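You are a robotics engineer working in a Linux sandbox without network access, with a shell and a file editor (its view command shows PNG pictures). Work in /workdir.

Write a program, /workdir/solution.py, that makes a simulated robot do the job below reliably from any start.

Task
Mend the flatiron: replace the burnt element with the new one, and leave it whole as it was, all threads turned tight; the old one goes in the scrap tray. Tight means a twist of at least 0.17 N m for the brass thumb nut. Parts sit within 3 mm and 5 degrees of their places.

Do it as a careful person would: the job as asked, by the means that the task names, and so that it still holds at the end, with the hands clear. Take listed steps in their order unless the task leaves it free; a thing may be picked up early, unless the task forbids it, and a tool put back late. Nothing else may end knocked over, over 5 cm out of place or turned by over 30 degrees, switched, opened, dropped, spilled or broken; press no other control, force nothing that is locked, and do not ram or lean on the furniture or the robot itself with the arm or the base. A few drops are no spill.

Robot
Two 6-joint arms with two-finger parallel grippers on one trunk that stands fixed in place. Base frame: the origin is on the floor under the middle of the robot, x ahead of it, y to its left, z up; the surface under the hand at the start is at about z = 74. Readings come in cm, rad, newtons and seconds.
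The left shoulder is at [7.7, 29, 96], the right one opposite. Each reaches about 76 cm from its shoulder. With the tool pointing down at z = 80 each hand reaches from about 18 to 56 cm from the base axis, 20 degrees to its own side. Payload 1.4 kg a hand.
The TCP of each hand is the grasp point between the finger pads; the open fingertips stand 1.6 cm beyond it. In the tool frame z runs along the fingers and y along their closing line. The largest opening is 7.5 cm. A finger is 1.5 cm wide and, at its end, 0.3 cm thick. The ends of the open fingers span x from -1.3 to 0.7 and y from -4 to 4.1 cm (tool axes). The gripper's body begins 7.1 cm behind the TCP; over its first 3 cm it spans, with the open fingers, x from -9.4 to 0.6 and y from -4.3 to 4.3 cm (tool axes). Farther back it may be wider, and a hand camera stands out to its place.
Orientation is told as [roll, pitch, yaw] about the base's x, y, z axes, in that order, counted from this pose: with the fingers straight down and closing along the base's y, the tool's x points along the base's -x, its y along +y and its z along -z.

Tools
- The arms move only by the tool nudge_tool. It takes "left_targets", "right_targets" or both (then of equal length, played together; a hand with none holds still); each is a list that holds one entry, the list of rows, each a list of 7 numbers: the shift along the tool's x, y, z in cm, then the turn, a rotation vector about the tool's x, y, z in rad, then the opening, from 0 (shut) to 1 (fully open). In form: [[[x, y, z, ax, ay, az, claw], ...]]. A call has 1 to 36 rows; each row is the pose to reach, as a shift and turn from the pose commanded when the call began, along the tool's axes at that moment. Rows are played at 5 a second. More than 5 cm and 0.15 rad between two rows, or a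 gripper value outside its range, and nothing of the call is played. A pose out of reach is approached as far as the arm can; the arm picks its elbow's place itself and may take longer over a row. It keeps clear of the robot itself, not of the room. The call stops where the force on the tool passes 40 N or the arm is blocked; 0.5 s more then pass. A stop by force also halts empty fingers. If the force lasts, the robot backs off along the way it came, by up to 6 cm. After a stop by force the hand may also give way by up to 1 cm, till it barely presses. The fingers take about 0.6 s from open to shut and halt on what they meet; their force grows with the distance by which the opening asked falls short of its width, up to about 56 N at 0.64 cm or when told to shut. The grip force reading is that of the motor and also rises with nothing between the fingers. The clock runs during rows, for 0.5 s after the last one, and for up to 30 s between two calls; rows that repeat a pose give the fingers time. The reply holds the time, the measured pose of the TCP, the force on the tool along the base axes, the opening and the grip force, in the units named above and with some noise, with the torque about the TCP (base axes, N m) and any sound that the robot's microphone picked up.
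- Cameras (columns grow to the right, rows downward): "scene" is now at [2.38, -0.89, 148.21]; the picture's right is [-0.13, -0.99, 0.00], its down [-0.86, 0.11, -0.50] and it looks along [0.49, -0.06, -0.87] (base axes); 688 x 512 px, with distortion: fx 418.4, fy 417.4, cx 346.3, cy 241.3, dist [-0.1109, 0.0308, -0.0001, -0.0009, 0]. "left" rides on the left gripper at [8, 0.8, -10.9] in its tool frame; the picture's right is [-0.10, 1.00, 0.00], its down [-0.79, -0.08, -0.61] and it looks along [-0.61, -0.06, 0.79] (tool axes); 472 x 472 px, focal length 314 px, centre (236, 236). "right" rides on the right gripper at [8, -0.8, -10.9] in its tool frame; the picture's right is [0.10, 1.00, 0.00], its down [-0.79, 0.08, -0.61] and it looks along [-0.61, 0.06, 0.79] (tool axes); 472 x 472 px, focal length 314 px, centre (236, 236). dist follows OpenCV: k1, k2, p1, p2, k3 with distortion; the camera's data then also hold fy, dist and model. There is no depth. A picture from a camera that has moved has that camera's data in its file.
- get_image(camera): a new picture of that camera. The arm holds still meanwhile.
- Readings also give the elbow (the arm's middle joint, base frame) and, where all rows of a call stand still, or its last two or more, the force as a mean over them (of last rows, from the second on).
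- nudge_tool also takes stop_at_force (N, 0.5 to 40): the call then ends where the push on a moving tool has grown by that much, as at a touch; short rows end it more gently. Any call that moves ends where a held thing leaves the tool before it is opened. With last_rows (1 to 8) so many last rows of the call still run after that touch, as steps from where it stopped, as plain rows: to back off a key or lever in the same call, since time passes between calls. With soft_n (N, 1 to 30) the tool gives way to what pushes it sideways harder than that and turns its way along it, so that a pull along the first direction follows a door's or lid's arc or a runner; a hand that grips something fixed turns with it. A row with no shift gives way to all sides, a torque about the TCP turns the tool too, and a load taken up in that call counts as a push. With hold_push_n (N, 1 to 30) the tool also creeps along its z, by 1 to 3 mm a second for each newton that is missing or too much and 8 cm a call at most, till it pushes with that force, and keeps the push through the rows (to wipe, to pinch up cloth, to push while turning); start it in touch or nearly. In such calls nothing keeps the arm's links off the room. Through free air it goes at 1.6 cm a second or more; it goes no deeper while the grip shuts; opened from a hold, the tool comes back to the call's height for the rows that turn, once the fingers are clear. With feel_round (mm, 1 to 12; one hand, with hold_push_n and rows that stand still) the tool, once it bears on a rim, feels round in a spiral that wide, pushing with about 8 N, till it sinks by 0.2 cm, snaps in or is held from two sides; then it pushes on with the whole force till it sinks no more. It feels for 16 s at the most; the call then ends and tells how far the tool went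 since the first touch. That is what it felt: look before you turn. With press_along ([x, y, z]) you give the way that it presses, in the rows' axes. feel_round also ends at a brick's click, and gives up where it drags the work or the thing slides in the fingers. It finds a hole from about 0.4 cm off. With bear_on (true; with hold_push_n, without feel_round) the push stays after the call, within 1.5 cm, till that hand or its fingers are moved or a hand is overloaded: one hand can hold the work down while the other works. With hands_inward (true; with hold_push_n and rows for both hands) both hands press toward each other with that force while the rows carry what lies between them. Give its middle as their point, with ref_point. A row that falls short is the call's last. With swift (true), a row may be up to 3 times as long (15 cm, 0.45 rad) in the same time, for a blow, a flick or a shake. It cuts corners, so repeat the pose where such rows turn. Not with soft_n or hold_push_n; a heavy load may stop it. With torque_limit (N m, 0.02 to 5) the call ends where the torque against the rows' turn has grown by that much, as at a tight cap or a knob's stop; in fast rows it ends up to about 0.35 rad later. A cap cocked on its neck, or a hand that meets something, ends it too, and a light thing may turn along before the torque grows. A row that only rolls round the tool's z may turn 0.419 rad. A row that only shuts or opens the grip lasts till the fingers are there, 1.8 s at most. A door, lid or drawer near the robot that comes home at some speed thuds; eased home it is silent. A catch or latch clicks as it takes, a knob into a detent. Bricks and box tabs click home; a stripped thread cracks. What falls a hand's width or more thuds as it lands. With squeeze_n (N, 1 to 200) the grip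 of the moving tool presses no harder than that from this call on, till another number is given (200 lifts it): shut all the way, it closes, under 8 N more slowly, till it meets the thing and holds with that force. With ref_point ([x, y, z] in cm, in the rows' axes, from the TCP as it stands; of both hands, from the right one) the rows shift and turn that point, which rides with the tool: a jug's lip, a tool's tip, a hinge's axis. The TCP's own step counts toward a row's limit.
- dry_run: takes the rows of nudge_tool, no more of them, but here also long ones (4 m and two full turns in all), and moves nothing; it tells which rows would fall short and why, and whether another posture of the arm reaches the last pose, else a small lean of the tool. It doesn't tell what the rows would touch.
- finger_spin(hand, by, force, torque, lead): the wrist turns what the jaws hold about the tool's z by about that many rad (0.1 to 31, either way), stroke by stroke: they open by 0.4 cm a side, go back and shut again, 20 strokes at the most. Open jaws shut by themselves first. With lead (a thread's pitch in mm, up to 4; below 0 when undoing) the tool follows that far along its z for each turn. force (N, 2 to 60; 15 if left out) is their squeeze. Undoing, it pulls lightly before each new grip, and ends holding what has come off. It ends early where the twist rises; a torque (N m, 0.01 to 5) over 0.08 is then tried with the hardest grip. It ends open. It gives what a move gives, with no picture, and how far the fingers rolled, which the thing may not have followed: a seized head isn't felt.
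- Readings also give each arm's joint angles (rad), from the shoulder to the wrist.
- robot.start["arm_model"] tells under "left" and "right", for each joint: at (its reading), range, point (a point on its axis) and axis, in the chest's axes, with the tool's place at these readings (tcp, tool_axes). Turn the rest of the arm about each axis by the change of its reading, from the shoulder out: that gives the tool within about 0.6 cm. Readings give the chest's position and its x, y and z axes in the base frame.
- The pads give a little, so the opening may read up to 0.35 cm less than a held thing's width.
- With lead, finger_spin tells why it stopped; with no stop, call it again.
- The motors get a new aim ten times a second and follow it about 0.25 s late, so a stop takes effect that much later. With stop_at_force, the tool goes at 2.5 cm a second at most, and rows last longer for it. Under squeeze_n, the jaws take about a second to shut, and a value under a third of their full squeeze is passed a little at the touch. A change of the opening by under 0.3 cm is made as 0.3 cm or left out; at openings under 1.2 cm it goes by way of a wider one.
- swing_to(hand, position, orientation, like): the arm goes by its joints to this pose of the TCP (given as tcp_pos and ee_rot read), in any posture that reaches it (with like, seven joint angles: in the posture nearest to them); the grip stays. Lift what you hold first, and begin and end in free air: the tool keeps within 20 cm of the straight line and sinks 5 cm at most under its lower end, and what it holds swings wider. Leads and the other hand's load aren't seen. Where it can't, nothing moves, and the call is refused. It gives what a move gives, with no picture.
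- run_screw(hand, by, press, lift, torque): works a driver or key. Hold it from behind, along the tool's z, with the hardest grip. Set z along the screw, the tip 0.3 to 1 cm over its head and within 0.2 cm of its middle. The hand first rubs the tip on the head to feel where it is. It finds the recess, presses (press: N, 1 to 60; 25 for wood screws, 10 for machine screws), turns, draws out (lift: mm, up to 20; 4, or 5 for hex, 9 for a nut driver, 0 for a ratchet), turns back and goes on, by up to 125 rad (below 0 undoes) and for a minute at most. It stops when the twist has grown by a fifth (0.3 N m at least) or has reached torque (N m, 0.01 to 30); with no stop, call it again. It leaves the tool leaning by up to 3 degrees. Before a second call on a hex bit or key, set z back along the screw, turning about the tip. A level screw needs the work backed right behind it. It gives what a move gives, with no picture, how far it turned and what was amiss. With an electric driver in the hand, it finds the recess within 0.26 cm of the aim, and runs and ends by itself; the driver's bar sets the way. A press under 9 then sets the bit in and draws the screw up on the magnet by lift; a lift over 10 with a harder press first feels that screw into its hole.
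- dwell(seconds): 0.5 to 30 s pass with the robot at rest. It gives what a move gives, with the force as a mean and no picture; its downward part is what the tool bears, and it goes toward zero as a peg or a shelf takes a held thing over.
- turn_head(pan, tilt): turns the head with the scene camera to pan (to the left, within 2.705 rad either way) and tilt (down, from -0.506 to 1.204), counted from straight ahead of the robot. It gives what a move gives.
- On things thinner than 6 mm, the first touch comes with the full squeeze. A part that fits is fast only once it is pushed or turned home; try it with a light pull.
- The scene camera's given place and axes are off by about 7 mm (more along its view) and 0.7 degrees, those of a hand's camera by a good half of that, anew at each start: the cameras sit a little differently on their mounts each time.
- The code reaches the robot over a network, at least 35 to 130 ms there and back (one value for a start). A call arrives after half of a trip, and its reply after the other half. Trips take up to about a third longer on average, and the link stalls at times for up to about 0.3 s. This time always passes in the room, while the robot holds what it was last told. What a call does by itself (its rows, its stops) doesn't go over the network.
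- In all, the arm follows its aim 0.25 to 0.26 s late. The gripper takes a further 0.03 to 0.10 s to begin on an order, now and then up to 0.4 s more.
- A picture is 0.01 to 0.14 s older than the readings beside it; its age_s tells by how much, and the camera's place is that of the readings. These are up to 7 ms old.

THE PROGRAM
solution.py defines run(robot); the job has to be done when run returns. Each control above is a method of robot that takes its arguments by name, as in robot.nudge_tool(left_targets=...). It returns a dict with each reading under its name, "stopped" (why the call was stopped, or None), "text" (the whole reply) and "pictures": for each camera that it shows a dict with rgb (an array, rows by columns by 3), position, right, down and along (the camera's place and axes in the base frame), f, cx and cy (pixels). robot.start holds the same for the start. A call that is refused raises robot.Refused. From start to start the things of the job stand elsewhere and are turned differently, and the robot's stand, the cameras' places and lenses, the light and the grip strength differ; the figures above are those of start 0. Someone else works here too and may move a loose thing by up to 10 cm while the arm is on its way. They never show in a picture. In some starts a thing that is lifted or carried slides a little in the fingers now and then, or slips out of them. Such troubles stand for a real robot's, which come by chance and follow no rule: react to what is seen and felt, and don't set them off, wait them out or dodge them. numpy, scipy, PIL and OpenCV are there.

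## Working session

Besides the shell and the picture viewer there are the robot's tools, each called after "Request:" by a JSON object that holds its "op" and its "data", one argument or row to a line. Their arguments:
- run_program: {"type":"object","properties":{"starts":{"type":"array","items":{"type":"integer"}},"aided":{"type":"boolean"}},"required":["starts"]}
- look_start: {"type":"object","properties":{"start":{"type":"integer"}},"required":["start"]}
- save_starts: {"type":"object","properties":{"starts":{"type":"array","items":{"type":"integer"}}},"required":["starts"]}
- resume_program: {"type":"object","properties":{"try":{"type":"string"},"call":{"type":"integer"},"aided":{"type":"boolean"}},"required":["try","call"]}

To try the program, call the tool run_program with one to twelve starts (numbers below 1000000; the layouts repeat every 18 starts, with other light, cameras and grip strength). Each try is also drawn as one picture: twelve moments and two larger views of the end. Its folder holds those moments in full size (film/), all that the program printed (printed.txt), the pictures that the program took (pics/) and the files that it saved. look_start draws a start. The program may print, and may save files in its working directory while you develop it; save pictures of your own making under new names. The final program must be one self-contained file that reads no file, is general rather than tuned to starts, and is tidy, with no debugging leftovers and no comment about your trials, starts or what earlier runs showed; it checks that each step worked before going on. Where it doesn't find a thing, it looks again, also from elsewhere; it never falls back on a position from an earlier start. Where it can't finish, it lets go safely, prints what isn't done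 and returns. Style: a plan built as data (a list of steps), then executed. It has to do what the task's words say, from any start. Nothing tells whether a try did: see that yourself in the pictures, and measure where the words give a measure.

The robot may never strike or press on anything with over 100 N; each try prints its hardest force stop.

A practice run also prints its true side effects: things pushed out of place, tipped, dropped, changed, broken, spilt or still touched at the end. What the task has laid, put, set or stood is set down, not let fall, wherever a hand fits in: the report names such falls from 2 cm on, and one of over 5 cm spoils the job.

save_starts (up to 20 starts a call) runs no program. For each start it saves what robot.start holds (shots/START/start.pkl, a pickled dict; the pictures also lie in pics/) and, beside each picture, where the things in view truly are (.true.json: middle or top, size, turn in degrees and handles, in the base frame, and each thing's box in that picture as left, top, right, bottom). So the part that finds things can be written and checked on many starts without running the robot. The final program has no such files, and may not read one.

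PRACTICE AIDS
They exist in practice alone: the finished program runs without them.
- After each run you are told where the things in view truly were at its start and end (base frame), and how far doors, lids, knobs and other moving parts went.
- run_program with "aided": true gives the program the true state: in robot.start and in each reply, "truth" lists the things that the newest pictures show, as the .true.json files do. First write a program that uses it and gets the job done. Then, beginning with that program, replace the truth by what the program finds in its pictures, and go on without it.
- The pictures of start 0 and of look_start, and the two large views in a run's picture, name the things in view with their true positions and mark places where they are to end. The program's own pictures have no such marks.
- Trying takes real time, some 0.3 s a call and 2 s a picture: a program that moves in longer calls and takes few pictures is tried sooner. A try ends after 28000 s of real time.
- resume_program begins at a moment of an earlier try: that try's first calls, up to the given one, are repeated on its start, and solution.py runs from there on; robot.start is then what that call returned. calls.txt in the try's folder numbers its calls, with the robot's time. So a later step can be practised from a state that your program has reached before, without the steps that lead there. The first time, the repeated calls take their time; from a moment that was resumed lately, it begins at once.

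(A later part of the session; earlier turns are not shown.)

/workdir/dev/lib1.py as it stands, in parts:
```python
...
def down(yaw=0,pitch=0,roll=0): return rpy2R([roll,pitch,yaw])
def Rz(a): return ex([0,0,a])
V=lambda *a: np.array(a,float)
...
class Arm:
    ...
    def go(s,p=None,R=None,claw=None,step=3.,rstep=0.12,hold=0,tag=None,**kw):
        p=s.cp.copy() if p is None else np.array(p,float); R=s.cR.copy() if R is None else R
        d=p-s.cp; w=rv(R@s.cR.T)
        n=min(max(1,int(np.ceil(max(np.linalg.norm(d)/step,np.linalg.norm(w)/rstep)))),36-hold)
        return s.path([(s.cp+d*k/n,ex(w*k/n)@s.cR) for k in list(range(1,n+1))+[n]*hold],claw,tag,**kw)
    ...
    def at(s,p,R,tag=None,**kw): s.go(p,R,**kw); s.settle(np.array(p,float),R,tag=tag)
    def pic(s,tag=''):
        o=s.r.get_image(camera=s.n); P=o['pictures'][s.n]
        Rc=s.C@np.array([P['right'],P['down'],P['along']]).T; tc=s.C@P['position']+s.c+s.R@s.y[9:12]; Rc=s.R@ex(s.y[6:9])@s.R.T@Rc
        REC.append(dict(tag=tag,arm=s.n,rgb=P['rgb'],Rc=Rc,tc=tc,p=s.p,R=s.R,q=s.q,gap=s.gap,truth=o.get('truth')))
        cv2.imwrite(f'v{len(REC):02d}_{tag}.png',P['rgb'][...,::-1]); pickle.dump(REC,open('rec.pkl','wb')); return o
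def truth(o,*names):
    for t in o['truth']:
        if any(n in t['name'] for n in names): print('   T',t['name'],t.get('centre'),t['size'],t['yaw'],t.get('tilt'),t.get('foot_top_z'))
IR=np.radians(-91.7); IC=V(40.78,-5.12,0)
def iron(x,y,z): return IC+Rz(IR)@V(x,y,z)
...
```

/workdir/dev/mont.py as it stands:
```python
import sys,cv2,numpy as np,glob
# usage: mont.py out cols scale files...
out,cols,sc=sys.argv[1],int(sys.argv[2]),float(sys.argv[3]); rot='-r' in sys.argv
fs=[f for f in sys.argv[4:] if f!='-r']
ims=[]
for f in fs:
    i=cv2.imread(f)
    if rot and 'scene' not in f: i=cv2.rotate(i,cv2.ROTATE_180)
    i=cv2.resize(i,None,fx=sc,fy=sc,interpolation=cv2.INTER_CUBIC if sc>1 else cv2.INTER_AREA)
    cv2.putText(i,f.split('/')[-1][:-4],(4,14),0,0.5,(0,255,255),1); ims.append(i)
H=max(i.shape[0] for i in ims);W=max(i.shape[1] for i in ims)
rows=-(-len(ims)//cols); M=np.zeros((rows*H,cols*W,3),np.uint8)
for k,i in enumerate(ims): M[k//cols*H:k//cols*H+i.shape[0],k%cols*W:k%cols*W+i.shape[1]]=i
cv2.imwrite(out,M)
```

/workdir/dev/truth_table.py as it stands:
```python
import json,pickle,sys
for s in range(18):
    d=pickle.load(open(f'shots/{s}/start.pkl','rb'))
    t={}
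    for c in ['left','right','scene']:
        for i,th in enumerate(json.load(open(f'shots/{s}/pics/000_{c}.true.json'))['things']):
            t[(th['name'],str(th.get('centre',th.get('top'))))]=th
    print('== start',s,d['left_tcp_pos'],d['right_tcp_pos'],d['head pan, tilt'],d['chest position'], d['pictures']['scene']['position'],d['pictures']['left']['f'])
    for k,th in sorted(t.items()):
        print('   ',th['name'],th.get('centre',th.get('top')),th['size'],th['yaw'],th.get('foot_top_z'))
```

```bash
cd /workdir; ls runs/009_start0; cut -c1-220 runs/009_start0/printed.txt | head -120
```

```text
calls.txt
film
film.png
pics
printed.txt
rec.pkl
solution.py
v01_pressure_high.png
v02_pressure_above.png
v03_pressure_at.png
v04_pressure_grip.png
v05_pressure_up.png
v06_pressure_low.png
v07_pressure_set.png
v08_burnt.png
v09_burnt.png
v10_burnt.png
v11_burnt.png
v12_burnt.png
v13_burnt_high.png
v14_burnt_above.png
v15_burnt_at.png
v16_burnt_grip.png
v17_burnt_up.png
v18_hover.png
v19_tried.png
v20_hover.png
v21_tried.png
v22_hover.png
v23_tried.png
at 4 r t 421.1 133 p [ 38.11 -16.43  78.58] err [0.04 0.13 0.15] [ 0.1 -0.5  0.4] F [-0.1 -0.8  0.6] T [ 0.01 -0.01  0.01] gap 5.08 gf 0.1 
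grip r t 422.7 138 p [ 38.11 -16.44  78.55] err [0.04 0.12 0.12] [ 0.3 -0.5  0.4] F [0.8 1.1 2.2] T [-0.24  0.15  0.02] gap 3.58 gf 44.6 
   T soleplate [37.7, -17.2, 80.9] [20.4, 10.8, 12.0] -92.0 0 [74.9, 86.9]
   T pressure plate [37.7, -18.2, 76.8] [15.9, 9.0, 1.6] -92.0 0 [76.0, 77.6]
lift r t 423.6 142 p [ 38.11 -16.48  78.6 ] err [ 0.04  0.08 -0.33] [ 0.1 -0.5  0.4] F [-0.7 -0.2 -2.6] T [ 0.    0.08 -0.03] gap 3.58 gf 45.1 
   T soleplate [37.7, -17.2, 80.9] [20.4, 10.8, 12.0] -92.0 0 [74.9, 86.9]
   T pressure plate [37.7, -18.2, 76.8] [15.9, 9.0, 1.6] -92.0 0 [76.0, 77.6]
lift r t 424.4 145 p [ 38.11 -16.46  78.62] err [ 0.04  0.1  -0.81] [ 0.1 -0.5  0.4] F [-0.7  0.6 -3.7] T [ 0.02 -0.04  0.  ] gap 3.58 gf 44.5 
   T soleplate [37.7, -17.2, 80.9] [20.4, 10.8, 12.0] -92.0 0 [74.9, 86.9]
   T pressure plate [37.7, -18.2, 76.8] [15.9, 9.0, 1.6] -92.0 0 [76.0, 77.6]
lift r t 425.2 147 p [ 38.18 -16.51  78.67] err [ 0.11  0.06 -1.26] [ 0.1 -0.6  0.3] F [-0.9 -0.2 -5.2] T [ 0.04 -0.02  0.02] gap 3.58 gf 45.0 
   T soleplate [37.7, -17.2, 80.9] [20.4, 10.8, 12.0] -92.0 0 [74.9, 86.9]
   T pressure plate [37.8, -18.2, 76.8] [15.9, 9.0, 1.6] -92.0 0 [76.0, 77.6]
lift r t 426.2 149 p [ 38.19 -16.53  79.66] err [ 0.12  0.03 -1.27] [ 0.1 -0.3  0.4] F [-0.8 -0.6 -5.6] T [ 0.01 -0.02  0.01] gap 3.58 gf 45.2 
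   T soleplate [37.7, -17.2, 80.9] [20.4, 10.8, 12.0] -92.0 0 [74.9, 86.9]
   T pressure plate [37.8, -18.2, 77.9] [15.9, 9.0, 1.6] -92.0 0 [77.0, 78.7]
lift r t 427.2 151 p [ 38.23 -16.52  80.61] err [ 0.16  0.04 -1.32] [ 0.1 -0.4  0.4] F [-0.2 -0.3 -4. ] T [0.03 0.01 0.02] gap 3.58 gf 44.7 
   T soleplate [37.7, -17.2, 80.9] [20.4, 10.8, 12.0] -92.0 0 [74.9, 86.9]
   T pressure plate [37.8, -18.2, 78.8] [15.9, 9.0, 1.6] -92.0 0 [77.9, 79.6]
lift r t 428.6 154 p [ 38.31 -16.53  83.88] err [ 0.23  0.04 -1.31] [ 0.  -0.5  0.5] F [ 0.5  0.  -6.7] T [ 0.02 -0.04  0.  ] gap 3.58 gf 45.3 
   T soleplate [37.7, -17.2, 80.9] [20.4, 10.8, 12.0] -92.0 0 [74.9, 86.9]
   T pressure plate [37.8, -18.2, 82.0] [15.9, 9.0, 1.6] -92.0 0 [81.2, 82.8]
lift r t 430.0 156 p [ 38.33 -16.57  87.13] err [ 0.26 -0.01 -1.33] [-0.  -0.2  0.4] F [-0.5 -1.1 -5. ] T [ 0.   -0.04  0.02] gap 3.58 gf 44.6 
   T soleplate [37.7, -17.2, 80.9] [20.4, 10.8, 12.0] -92.0 0 [74.9, 86.9]
   T pressure plate [37.7, -18.3, 85.3] [15.9, 9.0, 1.6] -92.0 0 [84.4, 86.1]
lift r t 431.4 159 p [ 38.41 -16.46  90.3 ] err [ 0.34  0.11 -1.42] [ 0.  -0.3  0.5] F [ 0.3 -0.2 -4.5] T [ 0.05 -0.05  0.  ] gap 3.58 gf 45.0 
   T soleplate [37.7, -17.2, 80.9] [20.4, 10.8, 12.0] -92.0 0 [74.9, 86.9]
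   T pressure plate [37.7, -18.2, 88.5] [15.9, 9.0, 1.6] -92.0 0 [87.6, 89.3]
   T soleplate [37.7, -17.2, 80.9] [20.4, 10.8, 12.0] -92.0 0 [74.9, 86.9]
   T pressure plate [37.7, -18.2, 88.5] [15.9, 9.0, 1.6] -92.0 0 [87.6, 89.3]
carry r t 436.5 168 p [ 24.66 -57.8   90.6 ] err [ 0.66  0.2  -1.13] [ 1.1 -1.4  0.3] F [-1.4  1.7 -5.2] T [-0.05 -0.06  0.02] gap 3.58 gf 44.7 
   T pressure plate [23.2, -59.1, 75.7] [15.9, 9.0, 1.6] -92.0 2 [74.6, 76.7]
set r t 450.3 204 p [ 24.19 -58.04  77.56] err [3.06 0.54 2.83] [ 2.7 -6.5 -0. ] F [ 5.6  2.9 20.8] T [ 0.88 -0.42 -0.21] gap 3.59 gf 45.9 
   T pressure plate [23.2, -59.2, 75.5] [15.9, 9.0, 1.6] -92.0 3 [74.3, 76.7]
   T pressure plate [21.2, -59.3, 75.5] [15.9, 9.0, 1.6] -78.0 3 [74.2, 76.7]
at 4 r t 485.2 234 p [38.11 -9.33 77.95] err [0.06 0.17 0.33] [ 0.7 -0.7  0.4] F [-0.4 -0.2  0.4] T [-0.01 -0.04 -0.02] gap 5.09 gf 0.0 
grip r t 487.2 235 p [38.1  -9.32 77.95] err [0.05 0.18 0.33] [ 0.4 -0.5  0.4] F [0.1 0.4 0.3] T [-0.01  0.02  0.02] gap 0.0 gf 35.2 
   T soleplate [37.7, -17.2, 80.9] [20.4, 10.8, 12.0] -92.0 0 [74.9, 86.9]
lift r t 488.1 236 p [37.95 -9.44 78.01] err [-0.1   0.05 -0.12] [ 0.2 -0.2  0.4] F [ 0.3  0.7 -0.6] T [0.01 0.02 0.01] gap 0.0 gf 35.4 
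   T soleplate [37.7, -17.2, 80.9] [20.4, 10.8, 12.0] -92.0 0 [74.9, 86.9]
lift r t 488.9 237 p [37.95 -9.45 78.44] err [-0.1   0.04 -0.18] [ 0.2 -0.1  0.4] F [ 0.2 -0.5  0.1] T [0.02 0.   0.01] gap 0.0 gf 34.9 
   T soleplate [37.7, -17.2, 80.9] [20.4, 10.8, 12.0] -92.0 0 [74.9, 86.9]
lift r t 489.7 237 p [37.9  -9.46 78.97] err [-0.15  0.04 -0.15] [ 0.2 -0.1  0.4] F [0.8 0.  0. ] T [0.   0.01 0.02] gap 0.0 gf 34.6 
   T soleplate [37.7, -17.2, 80.9] [20.4, 10.8, 12.0] -92.0 0 [74.9, 86.9]
lift r t 490.7 238 p [37.95 -9.46 79.86] err [-0.1   0.03 -0.27] [ 0.2 -0.1  0.4] F [-0.3  0.1 -0.5] T [ 0.03 -0.03  0.02] gap 0.0 gf 35.3 
   T soleplate [37.7, -17.2, 80.9] [20.4, 10.8, 12.0] -92.0 0 [74.9, 86.9]
lift r t 491.7 238 p [38.03 -9.47 80.91] err [-0.02  0.03 -0.22] [ 0.2 -0.1  0.4] F [ 0.4  0.5 -0.1] T [0.   0.03 0.03] gap 0.0 gf 34.7 
   T soleplate [37.7, -17.2, 80.9] [20.4, 10.8, 12.0] -92.0 0 [74.9, 86.9]
lift r t 493.5 239 p [37.96 -9.5  83.94] err [-0.09 -0.01 -0.18] [ 0.2 -0.1  0.4] F [ 0.5 -0.3 -1.3] T [-0.01 -0.04  0.01] gap 0.0 gf 34.8 
   T soleplate [37.7, -17.2, 80.9] [20.4, 10.8, 12.0] -92.0 0 [74.9, 86.9]
lift r t 495.3 240 p [37.96 -9.52 86.93] err [-0.09 -0.03 -0.19] [ 0.2 -0.1  0.4] F [ 0.1 -0.5 -0.8] T [0.03 0.02 0.01] gap 0.0 gf 34.8 
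   T soleplate [37.7, -17.2, 80.9] [20.4, 10.8, 12.0] -92.0 0 [74.9, 86.9]
lift r t 497.1 241 p [37.97 -9.52 89.92] err [-0.08 -0.03 -0.21] [ 0.2 -0.1  0.4] F [ 0.   0.  -0.5] T [-0.01 -0.02  0.  ] gap 0.0 gf 34.3 
   T soleplate [37.7, -17.2, 80.9] [20.4, 10.8, 12.0] -92.0 0 [74.9, 86.9]
hover 3 r t 501.2 244 p [38.07 -9.3  89.6 ] err [-0.18 -0.06 -0.01] [-0.1 -0.1  0.5] F [-0.3  0.4  0.4] T [-0.01 -0.03  0.02] gap 0.0 gf 34.7 
   T soleplate [37.7, -17.2, 80.9] [20.4, 10.8, 12.0] -92.0 0 [74.9, 86.9]
down r t 502.1 245 p [38.2  -9.18 89.44] err [-0.06  0.06  0.23] [ 0.2 -0.5  0.6] F [ 0.7 -0.1 -0.1] T [-0.02  0.04  0.  ] gap 0.0 gf 35.0 
   T soleplate [37.7, -17.2, 80.9] [20.4, 10.8, 12.0] -92.0 0 [74.9, 86.9]
down r t 502.9 245 p [38.23 -9.14 89.25] err [-0.02  0.1   0.43] [ 0.3 -0.6  0.5] F [-0.7  1.   0.6] T [-0.02 -0.01 -0.03] gap 0.0 gf 35.3 
   T soleplate [37.7, -17.2, 80.9] [20.4, 10.8, 12.0] -92.0 0 [74.9, 86.9]
down r t 503.7 246 p [38.31 -9.08 88.92] err [0.06 0.16 0.51] [ 0.4 -0.8  0.5] F [ 0.8 -0.1  0.5] T [-0.01  0.   -0.01] gap 0.0 gf 35.2 
   T soleplate [37.7, -17.2, 80.9] [20.4, 10.8, 12.0] -92.0 0 [74.9, 86.9]
down r t 504.6 246 p [38.24 -9.14 88.5 ] err [-0.02  0.1   0.48] [ 0.4 -0.8  0.5] F [ 0.4  0.  -0.6] T [0.03 0.01 0.01] gap 0.0 gf 34.8 
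   T soleplate [37.7, -17.2, 80.9] [20.4, 10.8, 12.0] -92.0 0 [74.9, 86.9]
hover 6 r t 512.9 251 p [38.09 -9.36 89.52] err [-0.14  0.07  0.24] [ 0.4 -0.4  0.6] F [-1.4 -1.1 -0.7] T [0.02 0.   0.02] gap 0.0 gf 35.2 
   T soleplate [37.7, -17.2, 80.9] [20.4, 10.8, 12.0] -92.0 0 [74.9, 86.9]
down r t 513.8 252 p [38.24 -9.24 89.34] err [0.   0.2  0.46] [ 0.4 -0.5  0.6] F [-0.6 -0.3  0.5] T [ 0.   -0.04 -0.01] gap 0.0 gf 34.7 
   T soleplate [37.7, -17.2, 80.9] [20.4, 10.8, 12.0] -92.0 0 [74.9, 86.9]
down r t 514.6 252 p [38.18 -9.27 88.98] err [-0.05  0.16  0.5 ] [ 0.4 -0.5  0.6] F [ 0.3  1.6 -0.2] T [0.   0.05 0.  ] gap 0.0 gf 34.9 
   T soleplate [37.7, -17.2, 80.9] [20.4, 10.8, 12.0] -92.0 0 [74.9, 86.9]
down r t 515.4 253 p [38.16 -9.29 88.56] err [-0.07  0.14  0.48] [ 0.4 -0.5  0.6] F [-0.7 -0.3  0.5] T [-0.01  0.03  0.01] gap 0.0 gf 34.7 
   T soleplate [37.7, -17.2, 80.9] [20.4, 10.8, 12.0] -92.0 0 [74.9, 86.9]
down r t 516.1 253 p [38.15 -9.28 88.1 ] err [-0.08  0.16  0.41] [ 0.4 -0.4  0.6] F [-1.6 -1.1 -0.1] T [0.02 0.02 0.01] gap 0.0 gf 34.8 
   T soleplate [37.7, -17.2, 80.9] [20.4, 10.8, 12.0] -92.0 0 [74.9, 86.9]
hover 3 r t 522.0 256 p [38.08 -9.3  89.62] err [-0.1   0.07 -0.05] [ 0.1 -0.3  0.6] F [0.5 0.2 0.1] T [ 0.02 -0.01  0.04] gap 0.0 gf 35.2 
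   T soleplate [37.7, -17.2, 80.9] [20.4, 10.8, 12.0] -92.0 0 [74.9, 86.9]
down r t 523.0 257 p [38.14 -9.32 89.41] err [-0.04  0.05  0.14] [ 0.2 -0.4  0.6] F [-0.4  0.6  0. ] T [ 0.01  0.   -0.01] gap 0.0 gf 34.7 
   T soleplate [37.7, -17.2, 80.9] [20.4, 10.8, 12.0] -92.0 0 [74.9, 86.9]
down r t 523.8 258 p [38.1  -9.33 89.1 ] err [-0.09  0.05  0.23] [ 0.2 -0.5  0.6] F [-0.9  0.3  0.2] T [-0.02 -0.01  0.01] gap 0.0 gf 34.3 
   T soleplate [37.7, -17.2, 80.9] [20.4, 10.8, 12.0] -92.0 0 [74.9, 86.9]
down r t 524.6 258 p [38.21 -9.22 88.9 ] err [0.02 0.16 0.42] [ 0.5 -0.8  0.6] F [-0.4  0.1  0.2] T [-0.01  0.   -0.02] gap 0.0 gf 35.0 
   T soleplate [37.7, -17.2, 80.9] [20.4, 10.8, 12.0] -92.0 0 [74.9, 86.9]
down r t 525.4 258 p [38.21 -9.3  88.5 ] err [0.03 0.07 0.43] [ 0.5 -0.7  0.6] F [0.  0.3 0.1] T [-0.04  0.02  0.01] gap 0.0 gf 34.4 
   T soleplate [37.7, -17.2, 80.9] [20.4, 10.8, 12.0] -92.0 0 [74.9, 86.9]
```

View /workdir/runs/009_start0/film.png

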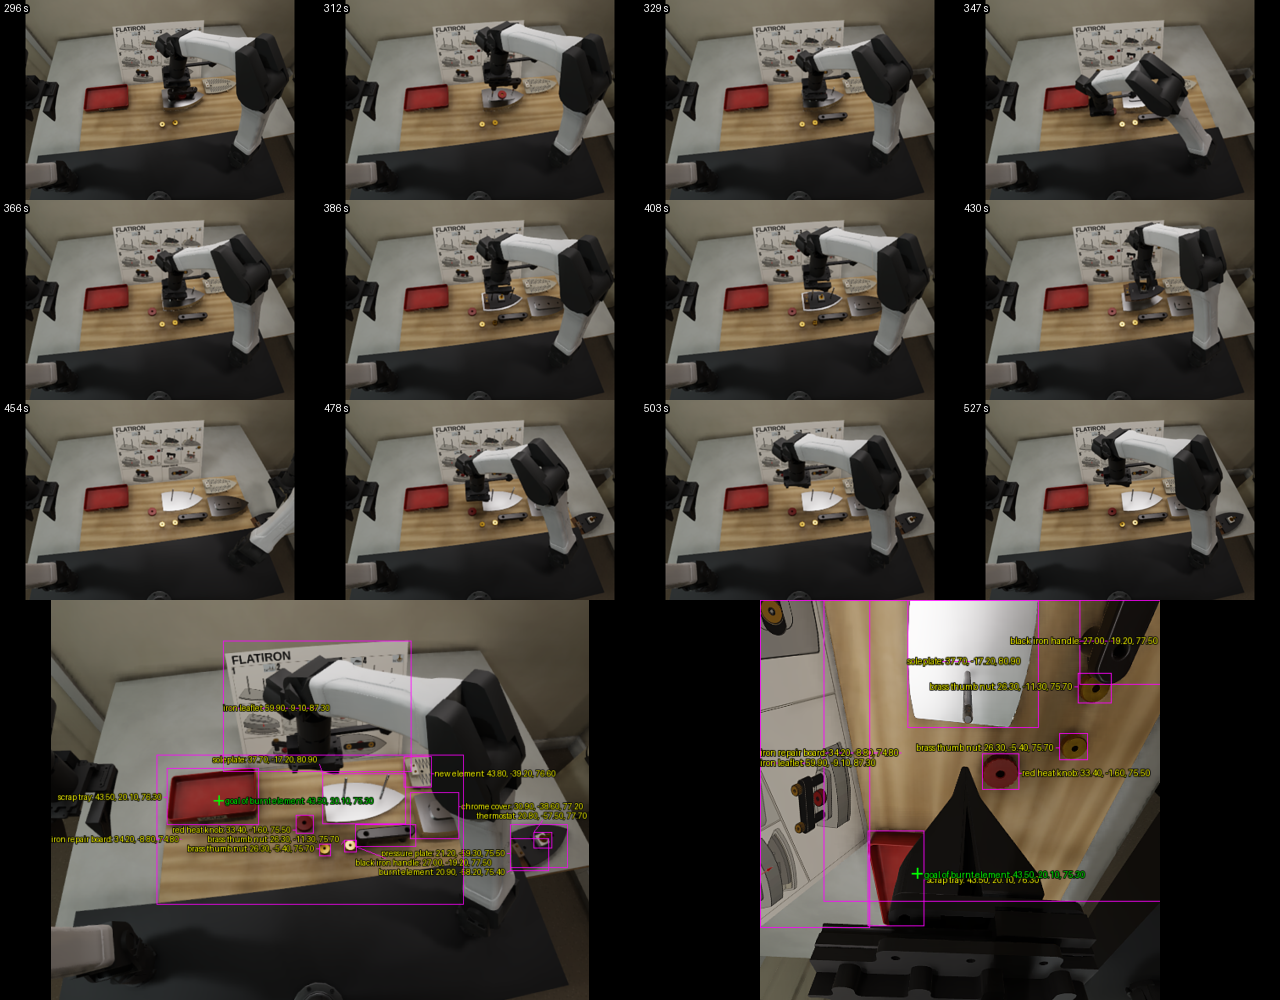

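```bash
cd /workdir; python dev/mont.py view/m.png 4 0.8 -r runs/009_start0/v0[1-9]*.png runs/009_start0/v1[0-2]*.png; ls view runs/003_start0 | head -80; cat runs/009_start0/calls.txt | sed -n 278,345p | cut -c1-150
```

```text
runs/003_start0:
calls.txt
film
film.png
pics
printed.txt
rec.pkl
solution.py

view:
leaf.png
m.png
m2.png
sheet0.png
sheet1.png
278 402.1 s get_image
279 407.8 s nudge_tool
280 410.9 s nudge_tool
281 411.9 s nudge_tool
282 412.1 s get_image
283 414.3 s nudge_tool
284 415.1 s nudge_tool
285 415.9 s nudge_tool
286 416.0 s get_image
287 417.9 s nudge_tool
288 418.7 s nudge_tool
289 419.5 s nudge_tool
290 420.3 s nudge_tool
291 421.1 s nudge_tool
292 421.2 s get_image
293 422.7 s nudge_tool
294 422.8 s get_image
295 423.6 s nudge_tool
296 424.4 s nudge_tool
297 425.2 s nudge_tool
298 426.2 s nudge_tool
299 427.2 s nudge_tool
300 428.6 s nudge_tool
301 430.0 s nudge_tool
302 431.4 s nudge_tool
303 431.4 s get_image
304 436.5 s nudge_tool
305 438.7 s nudge_tool
306 439.5 s nudge_tool
307 440.3 s nudge_tool
308 441.1 s nudge_tool
309 442.0 s nudge_tool
310 442.8 s nudge_tool
311 443.6 s nudge_tool
312 444.4 s nudge_tool
313 445.1 s nudge_tool
314 446.0 s nudge_tool
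315 446.8 s nudge_tool
316 447.6 s nudge_tool
317 448.4 s nudge_tool
318 448.4 s get_image
319 450.3 s nudge_tool
320 451.3 s nudge_tool
321 452.1 s nudge_tool
322 452.1 s get_image
323 453.8 s nudge_tool
324 457.6 s nudge_tool
325 457.6 s get_image
326 459.9 s nudge_tool
327 460.0 s get_image
328 462.4 s nudge_tool
329 462.5 s get_image
330 464.9 s nudge_tool
331 465.1 s get_image
332 468.7 s nudge_tool
333 468.8 s get_image
334 471.8 s nudge_tool
335 475.2 s nudge_tool
336 475.3 s get_image
337 477.7 s nudge_tool
338 478.5 s nudge_tool
339 479.3 s nudge_tool
340 480.1 s nudge_tool
341 480.2 s get_image
342 482.0 s nudge_tool
343 482.8 s nudge_tool
344 483.6 s nudge_tool
345 484.4 s nudge_tool
```

View /workdir/view/m.png

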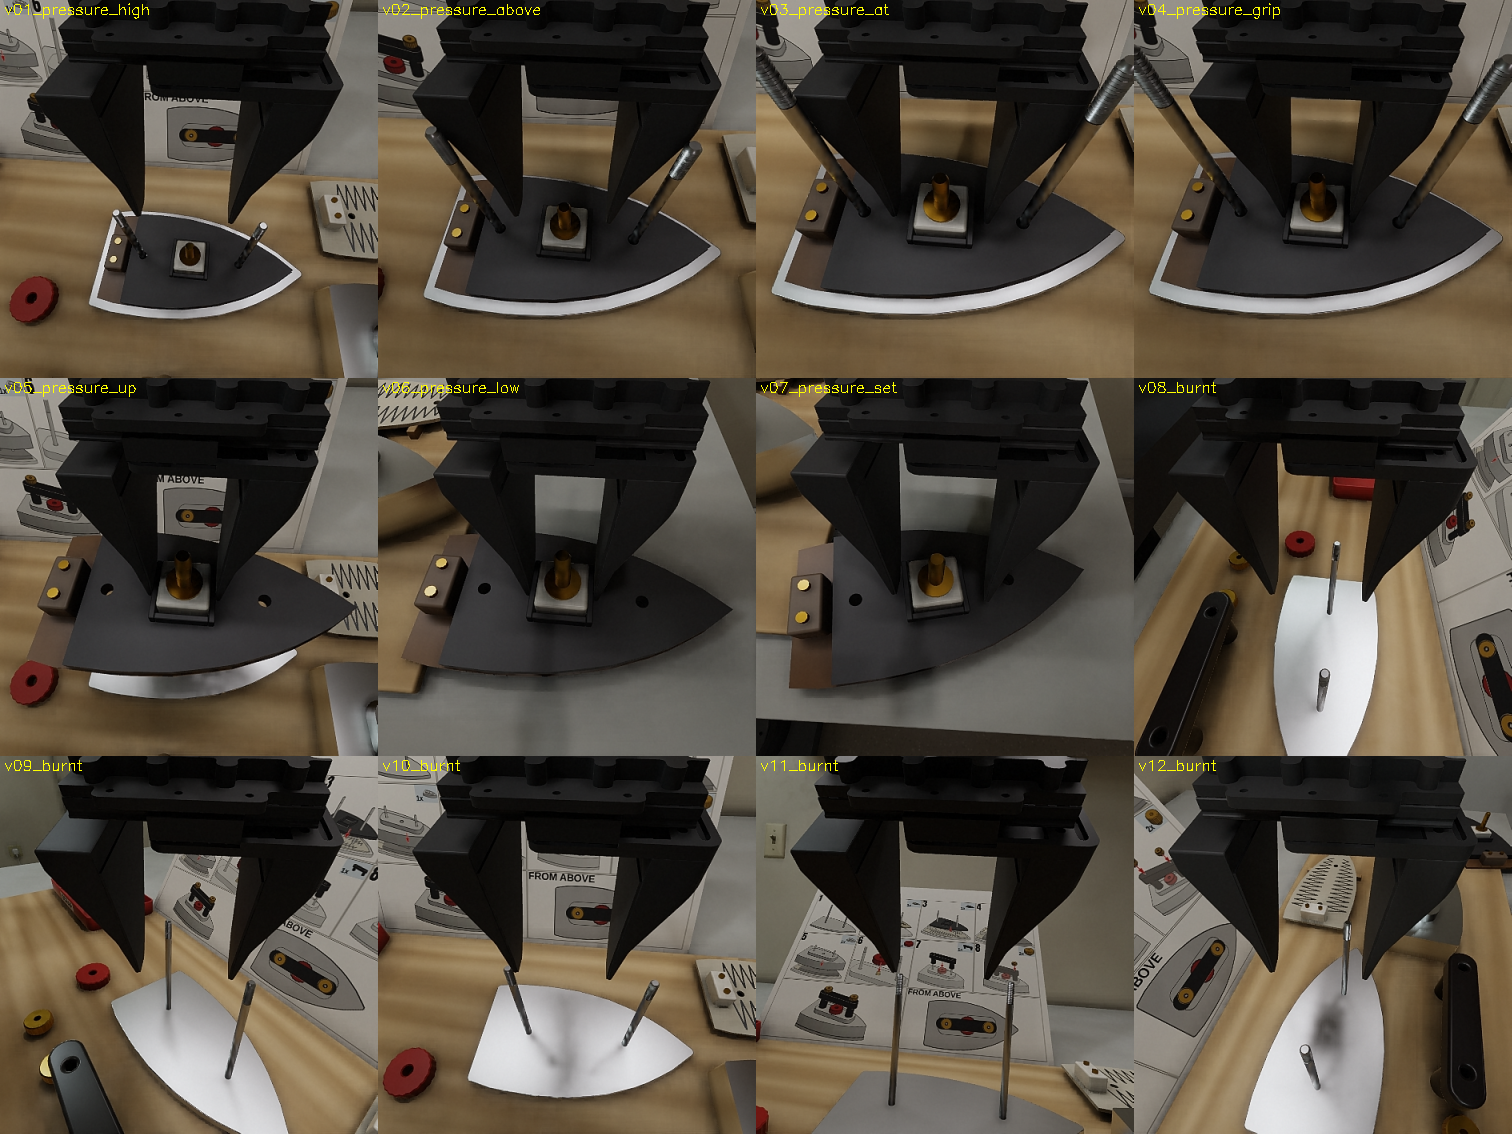

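View /workdir/view/leaf.png

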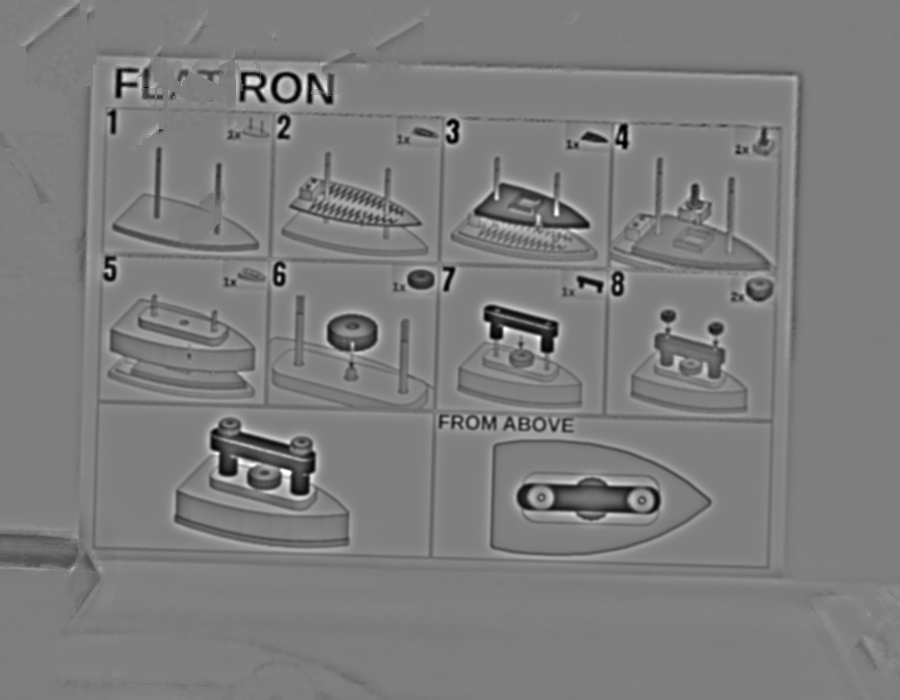

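```bash
cd /workdir
python - <<'E'
import pickle
R=pickle.load(open('runs/009_start0/rec.pkl','rb'))
for i in (0,4,5,6):
    print(R[i]['tag'])
    for t in R[i]['truth']:
        if any(n in t['name'] for n in('burnt','press','thermo','new')): print('  ',t)
E
python dev/truth_table.py | head -40
```

```text
pressure_high
   {'name': 'new element', 'centre': [43.9, -39.2, 76.6], 'size': [18.6, 9.1, 1.9], 'yaw': -91.0, 'tilt': 0, 'foot_top_z': [75.7, 77.6]}
   {'name': 'pressure plate', 'centre': [37.7, -18.3, 76.8], 'size': [15.9, 9.0, 1.6], 'yaw': -92.0, 'tilt': 0, 'foot_top_z': [76.0, 77.6]}
   {'name': 'thermostat', 'centre': [37.8, -16.3, 78.9], 'size': [2.8, 2.8, 4.3], 'yaw': -92.0, 'tilt': 0, 'foot_top_z': [76.8, 81.1]}
   {'name': 'burnt element', 'centre': [37.8, -17.1, 76.6], 'size': [18.6, 9.1, 1.9], 'yaw': -92.0, 'tilt': 0, 'foot_top_z': [75.7, 77.6]}
pressure_up
   {'name': 'new element', 'centre': [43.9, -39.2, 76.6], 'size': [18.6, 9.1, 1.9], 'yaw': -91.0, 'tilt': 0, 'foot_top_z': [75.7, 77.6]}
   {'name': 'pressure plate', 'centre': [37.7, -18.2, 88.5], 'size': [15.9, 9.0, 1.6], 'yaw': -92.0, 'tilt': 0, 'foot_top_z': [87.6, 89.3]}
   {'name': 'thermostat', 'centre': [37.9, -16.3, 90.6], 'size': [2.8, 2.8, 4.3], 'yaw': -92.0, 'tilt': 0, 'foot_top_z': [88.5, 92.8]}
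   {'name': 'burnt element', 'centre': [37.8, -17.1, 88.3], 'size': [18.6, 9.1, 1.9], 'yaw': -92.0, 'tilt': 0, 'foot_top_z': [87.3, 89.3]}
pressure_low
   {'name': 'new element', 'centre': [43.8, -39.2, 76.6], 'size': [18.6, 9.1, 1.9], 'yaw': -91.0, 'tilt': 0, 'foot_top_z': [75.7, 77.6]}
   {'name': 'pressure plate', 'centre': [23.2, -59.1, 75.7], 'size': [15.9, 9.0, 1.6], 'yaw': -92.0, 'tilt': 2, 'foot_top_z': [74.6, 76.7]}
   {'name': 'thermostat', 'centre': [23.3, -57.3, 77.9], 'size': [2.8, 2.8, 4.3], 'yaw': -92.0, 'tilt': 2, 'foot_top_z': [75.7, 80.1]}
   {'name': 'burnt element', 'centre': [23.3, -58.0, 75.4], 'size': [18.6, 9.1, 1.9], 'yaw': -92.0, 'tilt': 3, 'foot_top_z': [74.0, 76.8]}
pressure_set
   {'name': 'new element', 'centre': [43.8, -39.2, 76.6], 'size': [18.6, 9.1, 1.9], 'yaw': -91.0, 'tilt': 0, 'foot_top_z': [75.7, 77.6]}
   {'name': 'pressure plate', 'centre': [21.2, -59.3, 75.5], 'size': [15.9, 9.0, 1.6], 'yaw': -78.0, 'tilt': 3, 'foot_top_z': [74.2, 76.7]}
   {'name': 'thermostat', 'centre': [20.8, -57.5, 77.7], 'size': [2.8, 2.8, 4.3], 'yaw': -78.0, 'tilt': 3, 'foot_top_z': [75.5, 80.0]}
   {'name': 'burnt element', 'centre': [20.9, -58.2, 75.4], 'size': [18.6, 9.1, 1.9], 'yaw': -78.0, 'tilt': 3, 'foot_top_z': [73.9, 76.9]}
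== start 0 [30.63, 13.42, 100.66] [30.28, -14.61, 100.77] [-0.126, 1.052] [-0.0, -0.01, 96.0] [  2.38  -0.89 148.21] 313.6
    black iron handle [40.8, -3.9, 82.9] [13.5, 2.6, 5.2] -92.0 [80.3, 85.5]
    brass thumb nut [40.7, -8.8, 86.3] [2.5, 2.5, 1.6] -92.0 [85.5, 87.1]
    brass thumb nut [40.9, 0.6, 86.3] [2.5, 2.5, 1.6] -92.0 [85.5, 87.1]
    chrome cover [40.8, -5.1, 78.0] [20.3, 10.6, 4.6] -92.0 [75.7, 80.3]
    iron leaflet [59.9, -9.1, 87.3] [42.0, 19.3, 26.5] -91.0 [74.0, 100.5]
    iron repair board [34.2, -8.8, 74.8] [82.0, 32.0, 1.7] -91.0 [74.0, 75.7]
    new element [43.9, -39.2, 76.6] [18.6, 9.1, 1.9] -91.0 [75.7, 77.6]
    red heat knob [40.8, -4.1, 80.9] [4.0, 4.0, 1.3] -92.0 [80.3, 81.6]
    scrap [43.5, 20.1, 75.3] [20.9, 11.9] -91.0 None
    scrap tray [43.5, 20.1, 76.3] [21.5, 12.5, 2.8] -91.0 [74.9, 77.7]
    soleplate [40.8, -5.1, 80.9] [20.4, 10.8, 12.0] -92.0 [74.9, 86.9]
== start 1 [26.88, 5.72, 100.68] [32.13, -22.89, 100.6] [-0.164, 1.08] [0.01, -0.01, 95.98] [  2.14  -1.11 148.02] 313.6
    black iron handle [34.4, -11.2, 82.9] [13.5, 2.6, 5.2] -50.0 [80.3, 85.5]
    brass thumb nut [31.5, -7.8, 86.3] [2.5, 2.5, 1.6] -50.0 [85.5, 87.1]
    brass thumb nut [37.6, -15.0, 86.3] [2.5, 2.5, 1.6] -50.0 [85.5, 87.1]
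    chrome cover [35.2, -12.1, 78.0] [20.3, 10.6, 4.6] -50.0 [75.7, 80.3]
    iron leaflet [65.2, -15.1, 87.3] [42.0, 19.3, 26.5] -87.0 [74.0, 100.5]
    iron repair board [39.5, -16.5, 74.8] [82.0, 32.0, 1.7] -87.0 [74.0, 75.7]
    new element [51.2, -46.2, 76.6] [18.6, 9.1, 1.9] -87.0 [75.7, 77.6]
    red heat knob [34.6, -11.4, 80.9] [4.0, 4.0, 1.3] -50.0 [80.3, 81.6]
    scrap [46.9, 12.9, 75.3] [20.9, 11.9] -87.0 None
    scrap tray [46.9, 12.9, 76.3] [21.5, 12.5, 2.8] -87.0 [74.9, 77.7]
    soleplate [35.2, -12.1, 80.9] [20.4, 10.8, 12.0] -50.0 [74.9, 86.9]
== start 2 [30.05, 14.32, 100.64] [30.02, -14.43, 100.59] [-0.115, 1.065] [0.0, -0.01, 95.99] [  2.3   -0.79 148.13] 313.6
    black iron handle [38.5, -0.5, 82.9] [13.5, 2.6, 5.2] -89.0 [80.3, 85.5]
    brass thumb nut [38.5, 3.9, 86.3] [2.5, 2.5, 1.6] -89.0 [85.5, 87.1]
    brass thumb nut [38.6, -5.5, 86.3] [2.5, 2.5, 1.6] -89.0 [85.5, 87.1]
    chrome cover [38.6, -1.7, 78.0] [20.3, 10.6, 4.6] -89.0 [75.7, 80.3]
    iron leaflet [59.7, -7.7, 87.3] [42.0, 19.3, 26.5] -89.0 [74.0, 100.5]
    iron repair board [34.0, -8.3, 74.8] [82.0, 32.0, 1.7] -89.0 [74.0, 75.7]
    new element [44.7, -38.4, 76.6] [18.6, 9.1, 1.9] -89.0 [75.7, 77.6]
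    red heat knob [38.5, -0.8, 80.9] [4.0, 4.0, 1.3] -89.0 [80.3, 81.6]
    scrap [42.3, 20.9, 75.3] [20.9, 11.9] -89.0 None
    scrap tray [42.3, 20.9, 76.3] [21.5, 12.5, 2.8] -89.0 [74.9, 77.7]
    soleplate [38.6, -1.7, 80.9] [20.4, 10.8, 12.0] -89.0 [74.9, 86.9]
== start 3 [30.15, 14.11, 100.62] [26.05, -8.56, 100.62] [0.084, 1.033] [0.01, -0.01, 96.0] [  2.55   0.61 148.35] 313.6
    black iron handle [41.0, -0.6, 82.9] [13.5, 2.6, 5.2] -86.0 [80.3, 85.5]
    brass thumb nut [40.7, 3.8, 86.3] [2.5, 2.5, 1.6] -86.0 [85.5, 87.1]
    brass thumb nut [41.3, -5.6, 86.3] [2.5, 2.5, 1.6] -86.0 [85.5, 87.1]
```

```bash
cd /workdir; cat > dev/e9.py <<'E'
def run(robot):
    global IC,IR
    L=Arm(robot,'left'); A=Arm(robot,'right'); IC=V(37.9,-17.45,0); IR=np.radians(-91.2)
    N=('pressure','burnt','thermo')
    A.claw=0; R=down(IR+np.pi/2,.17)
    A.go(V(27,8,A.cp[2]),R,step=2,tag='carry')
    A.go(V(27,8,79),R,step=2,tag='low'); truth(A.pic('low'),*N)
    for k in range(6):
        o=A.go(A.cp-[0,0,.5],tag='set'); truth(o,*N)
        if A.F[2]>1.5: break
    p=A.p.copy(); print('set at',p)
    A.go(claw=.68,tag='open'); o=A.go(A.cp+[0,0,5]); truth(A.pic('set'),*N)
    IC=p*[1,1,0]-Rz(IR)@V(-1,0,0)
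    A.at(iron(-5,0,p[2]+2),R,'over',claw=.35); A.pic('over')
    A.at(iron(-5,0,p[2]-.05),R,'in',step=.5); truth(A.pic('in'),*N)
    for c in (.45,.5,.55,.6,.65,.7,.75,.8):
        o=A.go(claw=c,tag=f'spread {c}',squeeze_n=200); truth(o,*N)
    truth(A.pic('spread'),*N)
    A.go(claw=.35); A.go(A.cp+[0,0,8]); truth(A.pic('after'),*N)
E
cat dev/lib1.py dev/e9.py > solution.py
```

```text
(no output)
```

Request:
{"op": "resume_program", "data": {
  "try": "009_start0",
  "call": 302,
  "aided": true
}}

```text
start 0: the program ran to its end; ended at 472 s after 46 calls; force stops 0; side effects: none; picture: runs/010_start0/film.png
truly, at the start (base frame, cm): soleplate middle [40.8, -5.1, 80.9], turned -92.0 degrees; new element middle [43.9, -39.2, 76.6], turned -91.0 degrees; chrome cover middle [40.8, -5.1, 78.0], turned -92.0 degrees; red heat knob middle [40.8, -4.1, 80.9], turned -92.0 degrees; black iron handle middle [40.8, -3.9, 82.9], turned -92.0 degrees; brass thumb nut middle [40.9, 0.6, 86.3], turned -92.0 degrees; brass thumb nut middle [40.7, -8.8, 86.3], turned -92.0 degrees; scrap top [43.5, 20.1, 75.3], turned -91.0 degrees; iron repair board middle [34.2, -8.8, 74.8], turned -91.0 degrees; scrap tray middle [43.5, 20.1, 76.3], turned -91.0 degrees; iron leaflet middle [59.9, -9.1, 87.3], turned -91.0 degrees
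truly, at the end (base frame, cm): soleplate middle [37.7, -17.2, 80.9], turned -92.0 degrees; new element middle [43.9, -39.2, 76.6], turned -91.0 degrees; pressure plate middle [26.8, 5.6, 76.0], turned -92.0 degrees; thermostat middle [26.9, 7.6, 78.1], turned -92.0 degrees; chrome cover middle [30.9, -38.6, 77.2], turned -92.0 degrees; red heat knob middle [33.4, -1.6, 75.5], turned -92.0 degrees; brass thumb nut middle [26.3, -5.4, 75.7], turned -14.0 degrees; burnt element middle [27.1, 8.3, 75.8], turned -91.0 degrees; scrap tray middle [43.5, 20.1, 76.3], turned -91.0 degrees; iron repair board middle [34.2, -8.8, 74.8], turned -91.0 degrees; iron leaflet middle [59.9, -9.1, 87.3], turned -91.0 degrees
 T pressure plate [26.9, 5.8, 76.0] [15.9, 9.0, 1.6] -93.0 0 [75.2, 76.8]
   T thermostat [27.0, 7.8, 78.1] [2.8, 2.8, 4.3] -93.0 0 [76.0, 80.3]
   T burnt element [27.0, 7.6, 75.8] [18.6, 9.1, 1.9] -91.0 0 [74.9, 76.8]
spread 0.6 r t 464.7 89 p [26.95 11.68 77.99] err [-0.4   0.14  2.17] [ 0.6  0.1 -0.2] F [-0.9 -0.3  0.8] T [ 0.02 -0.01  0.  ] gap 4.46 gf 0.1 
   T pressure plate [26.8, 5.7, 76.0] [15.9, 9.0, 1.6] -93.0 0 [75.2, 76.8]
   T thermostat [27.0, 7.7, 78.1] [2.8, 2.8, 4.3] -93.0 0 [76.0, 80.3]
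   T burnt element [27.0, 7.6, 75.8] [18.6, 9.1, 1.9] -91.0 0 [74.9, 76.8]
spread 0.65 r t 465.6 92 p [26.93 11.64 77.96] err [-0.42  0.1   2.13] [ 0.4  0.3 -0.2] F [-0.4 -1.4  1.7] T [-0.01 -0.04 -0.01] gap 4.85 gf 0.1 
   T pressure plate [26.8, 5.4, 76.0] [15.9, 9.0, 1.6] -94.0 0 [75.2, 76.8]
   T thermostat [27.0, 7.4, 78.1] [2.8, 2.8, 4.3] -94.0 0 [76.0, 80.3]
   T burnt element [27.1, 7.8, 75.8] [18.6, 9.1, 1.9] -91.0 0 [74.9, 76.8]
spread 0.7 r t 467.0 96 p [26.9  11.62 77.91] err [-0.46  0.08  2.08] [ 0.5 -0.  -0.2] F [0.3 1.2 1.1] T [-0.04  0.01 -0.03] gap 5.26 gf 0.0 
   T pressure plate [26.8, 5.2, 76.0] [15.9, 9.0, 1.6] -94.0 0 [75.2, 76.8]
   T thermostat [27.0, 7.2, 78.1] [2.8, 2.8, 4.3] -94.0 0 [76.0, 80.3]
   T burnt element [27.1, 7.9, 75.8] [18.6, 9.1, 1.9] -91.0 0 [74.9, 76.8]
spread 0.75 r t 468.3 100 p [26.91 11.61 77.93] err [-0.44  0.07  2.1 ] [ 0.3  0.2 -0.2] F [-1.2 -1.3  1.6] T [ 0.06 -0.04  0.02] gap 5.64 gf 0.0 
   T pressure plate [26.8, 4.8, 76.0] [15.9, 9.0, 1.6] -94.0 0 [75.2, 76.8]
   T thermostat [27.0, 6.8, 78.1] [2.8, 2.8, 4.3] -94.0 0 [76.0, 80.3]
   T burnt element [27.1, 8.2, 75.8] [18.6, 9.1, 1.9] -91.0 0 [74.9, 76.8]
spread 0.8 r t 469.1 102 p [26.89 11.59 77.93] err [-0.46  0.05  2.1 ] [ 0.4  0.1 -0.2] F [-0.3 -0.1  1.8] T [-0.05  0.01  0.04] gap 6.01 gf 0.0 
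   T pressure plate [26.8, 4.8, 76.0] [15.9, 9.0, 1.6] -94.0 0 [75.2, 76.8]
   T thermostat [27.0, 6.8, 78.1] [2.8, 2.8, 4.3] -94.0 0 [76.0, 80.3]
   T burnt element [27.1, 8.3, 75.8] [18.6, 9.1, 1.9] -91.0 0 [74.9, 76.8]
   T pressure plate [26.8, 4.8, 76.0] [15.9, 9.0, 1.6] -94.0 0 [75.2, 76.8]
   T thermostat [27.0, 6.8, 78.1] [2.8, 2.8, 4.3] -94.0 0 [76.0, 80.3]
   T burnt element [27.1, 8.3, 75.8] [18.6, 9.1, 1.9] -91.0 0 [74.9, 76.8]
   T pressure plate [26.8, 5.6, 76.0] [15.9, 9.0, 1.6] -92.0 0 [75.2, 76.8]
   T thermostat [26.9, 7.6, 78.1] [2.8, 2.8, 4.3] -92.0 0 [76.0, 80.3]
   T burnt element [27.1, 8.3, 75.8] [18.6, 9.1, 1.9] -91.0 0 [74.9, 76.8]
```

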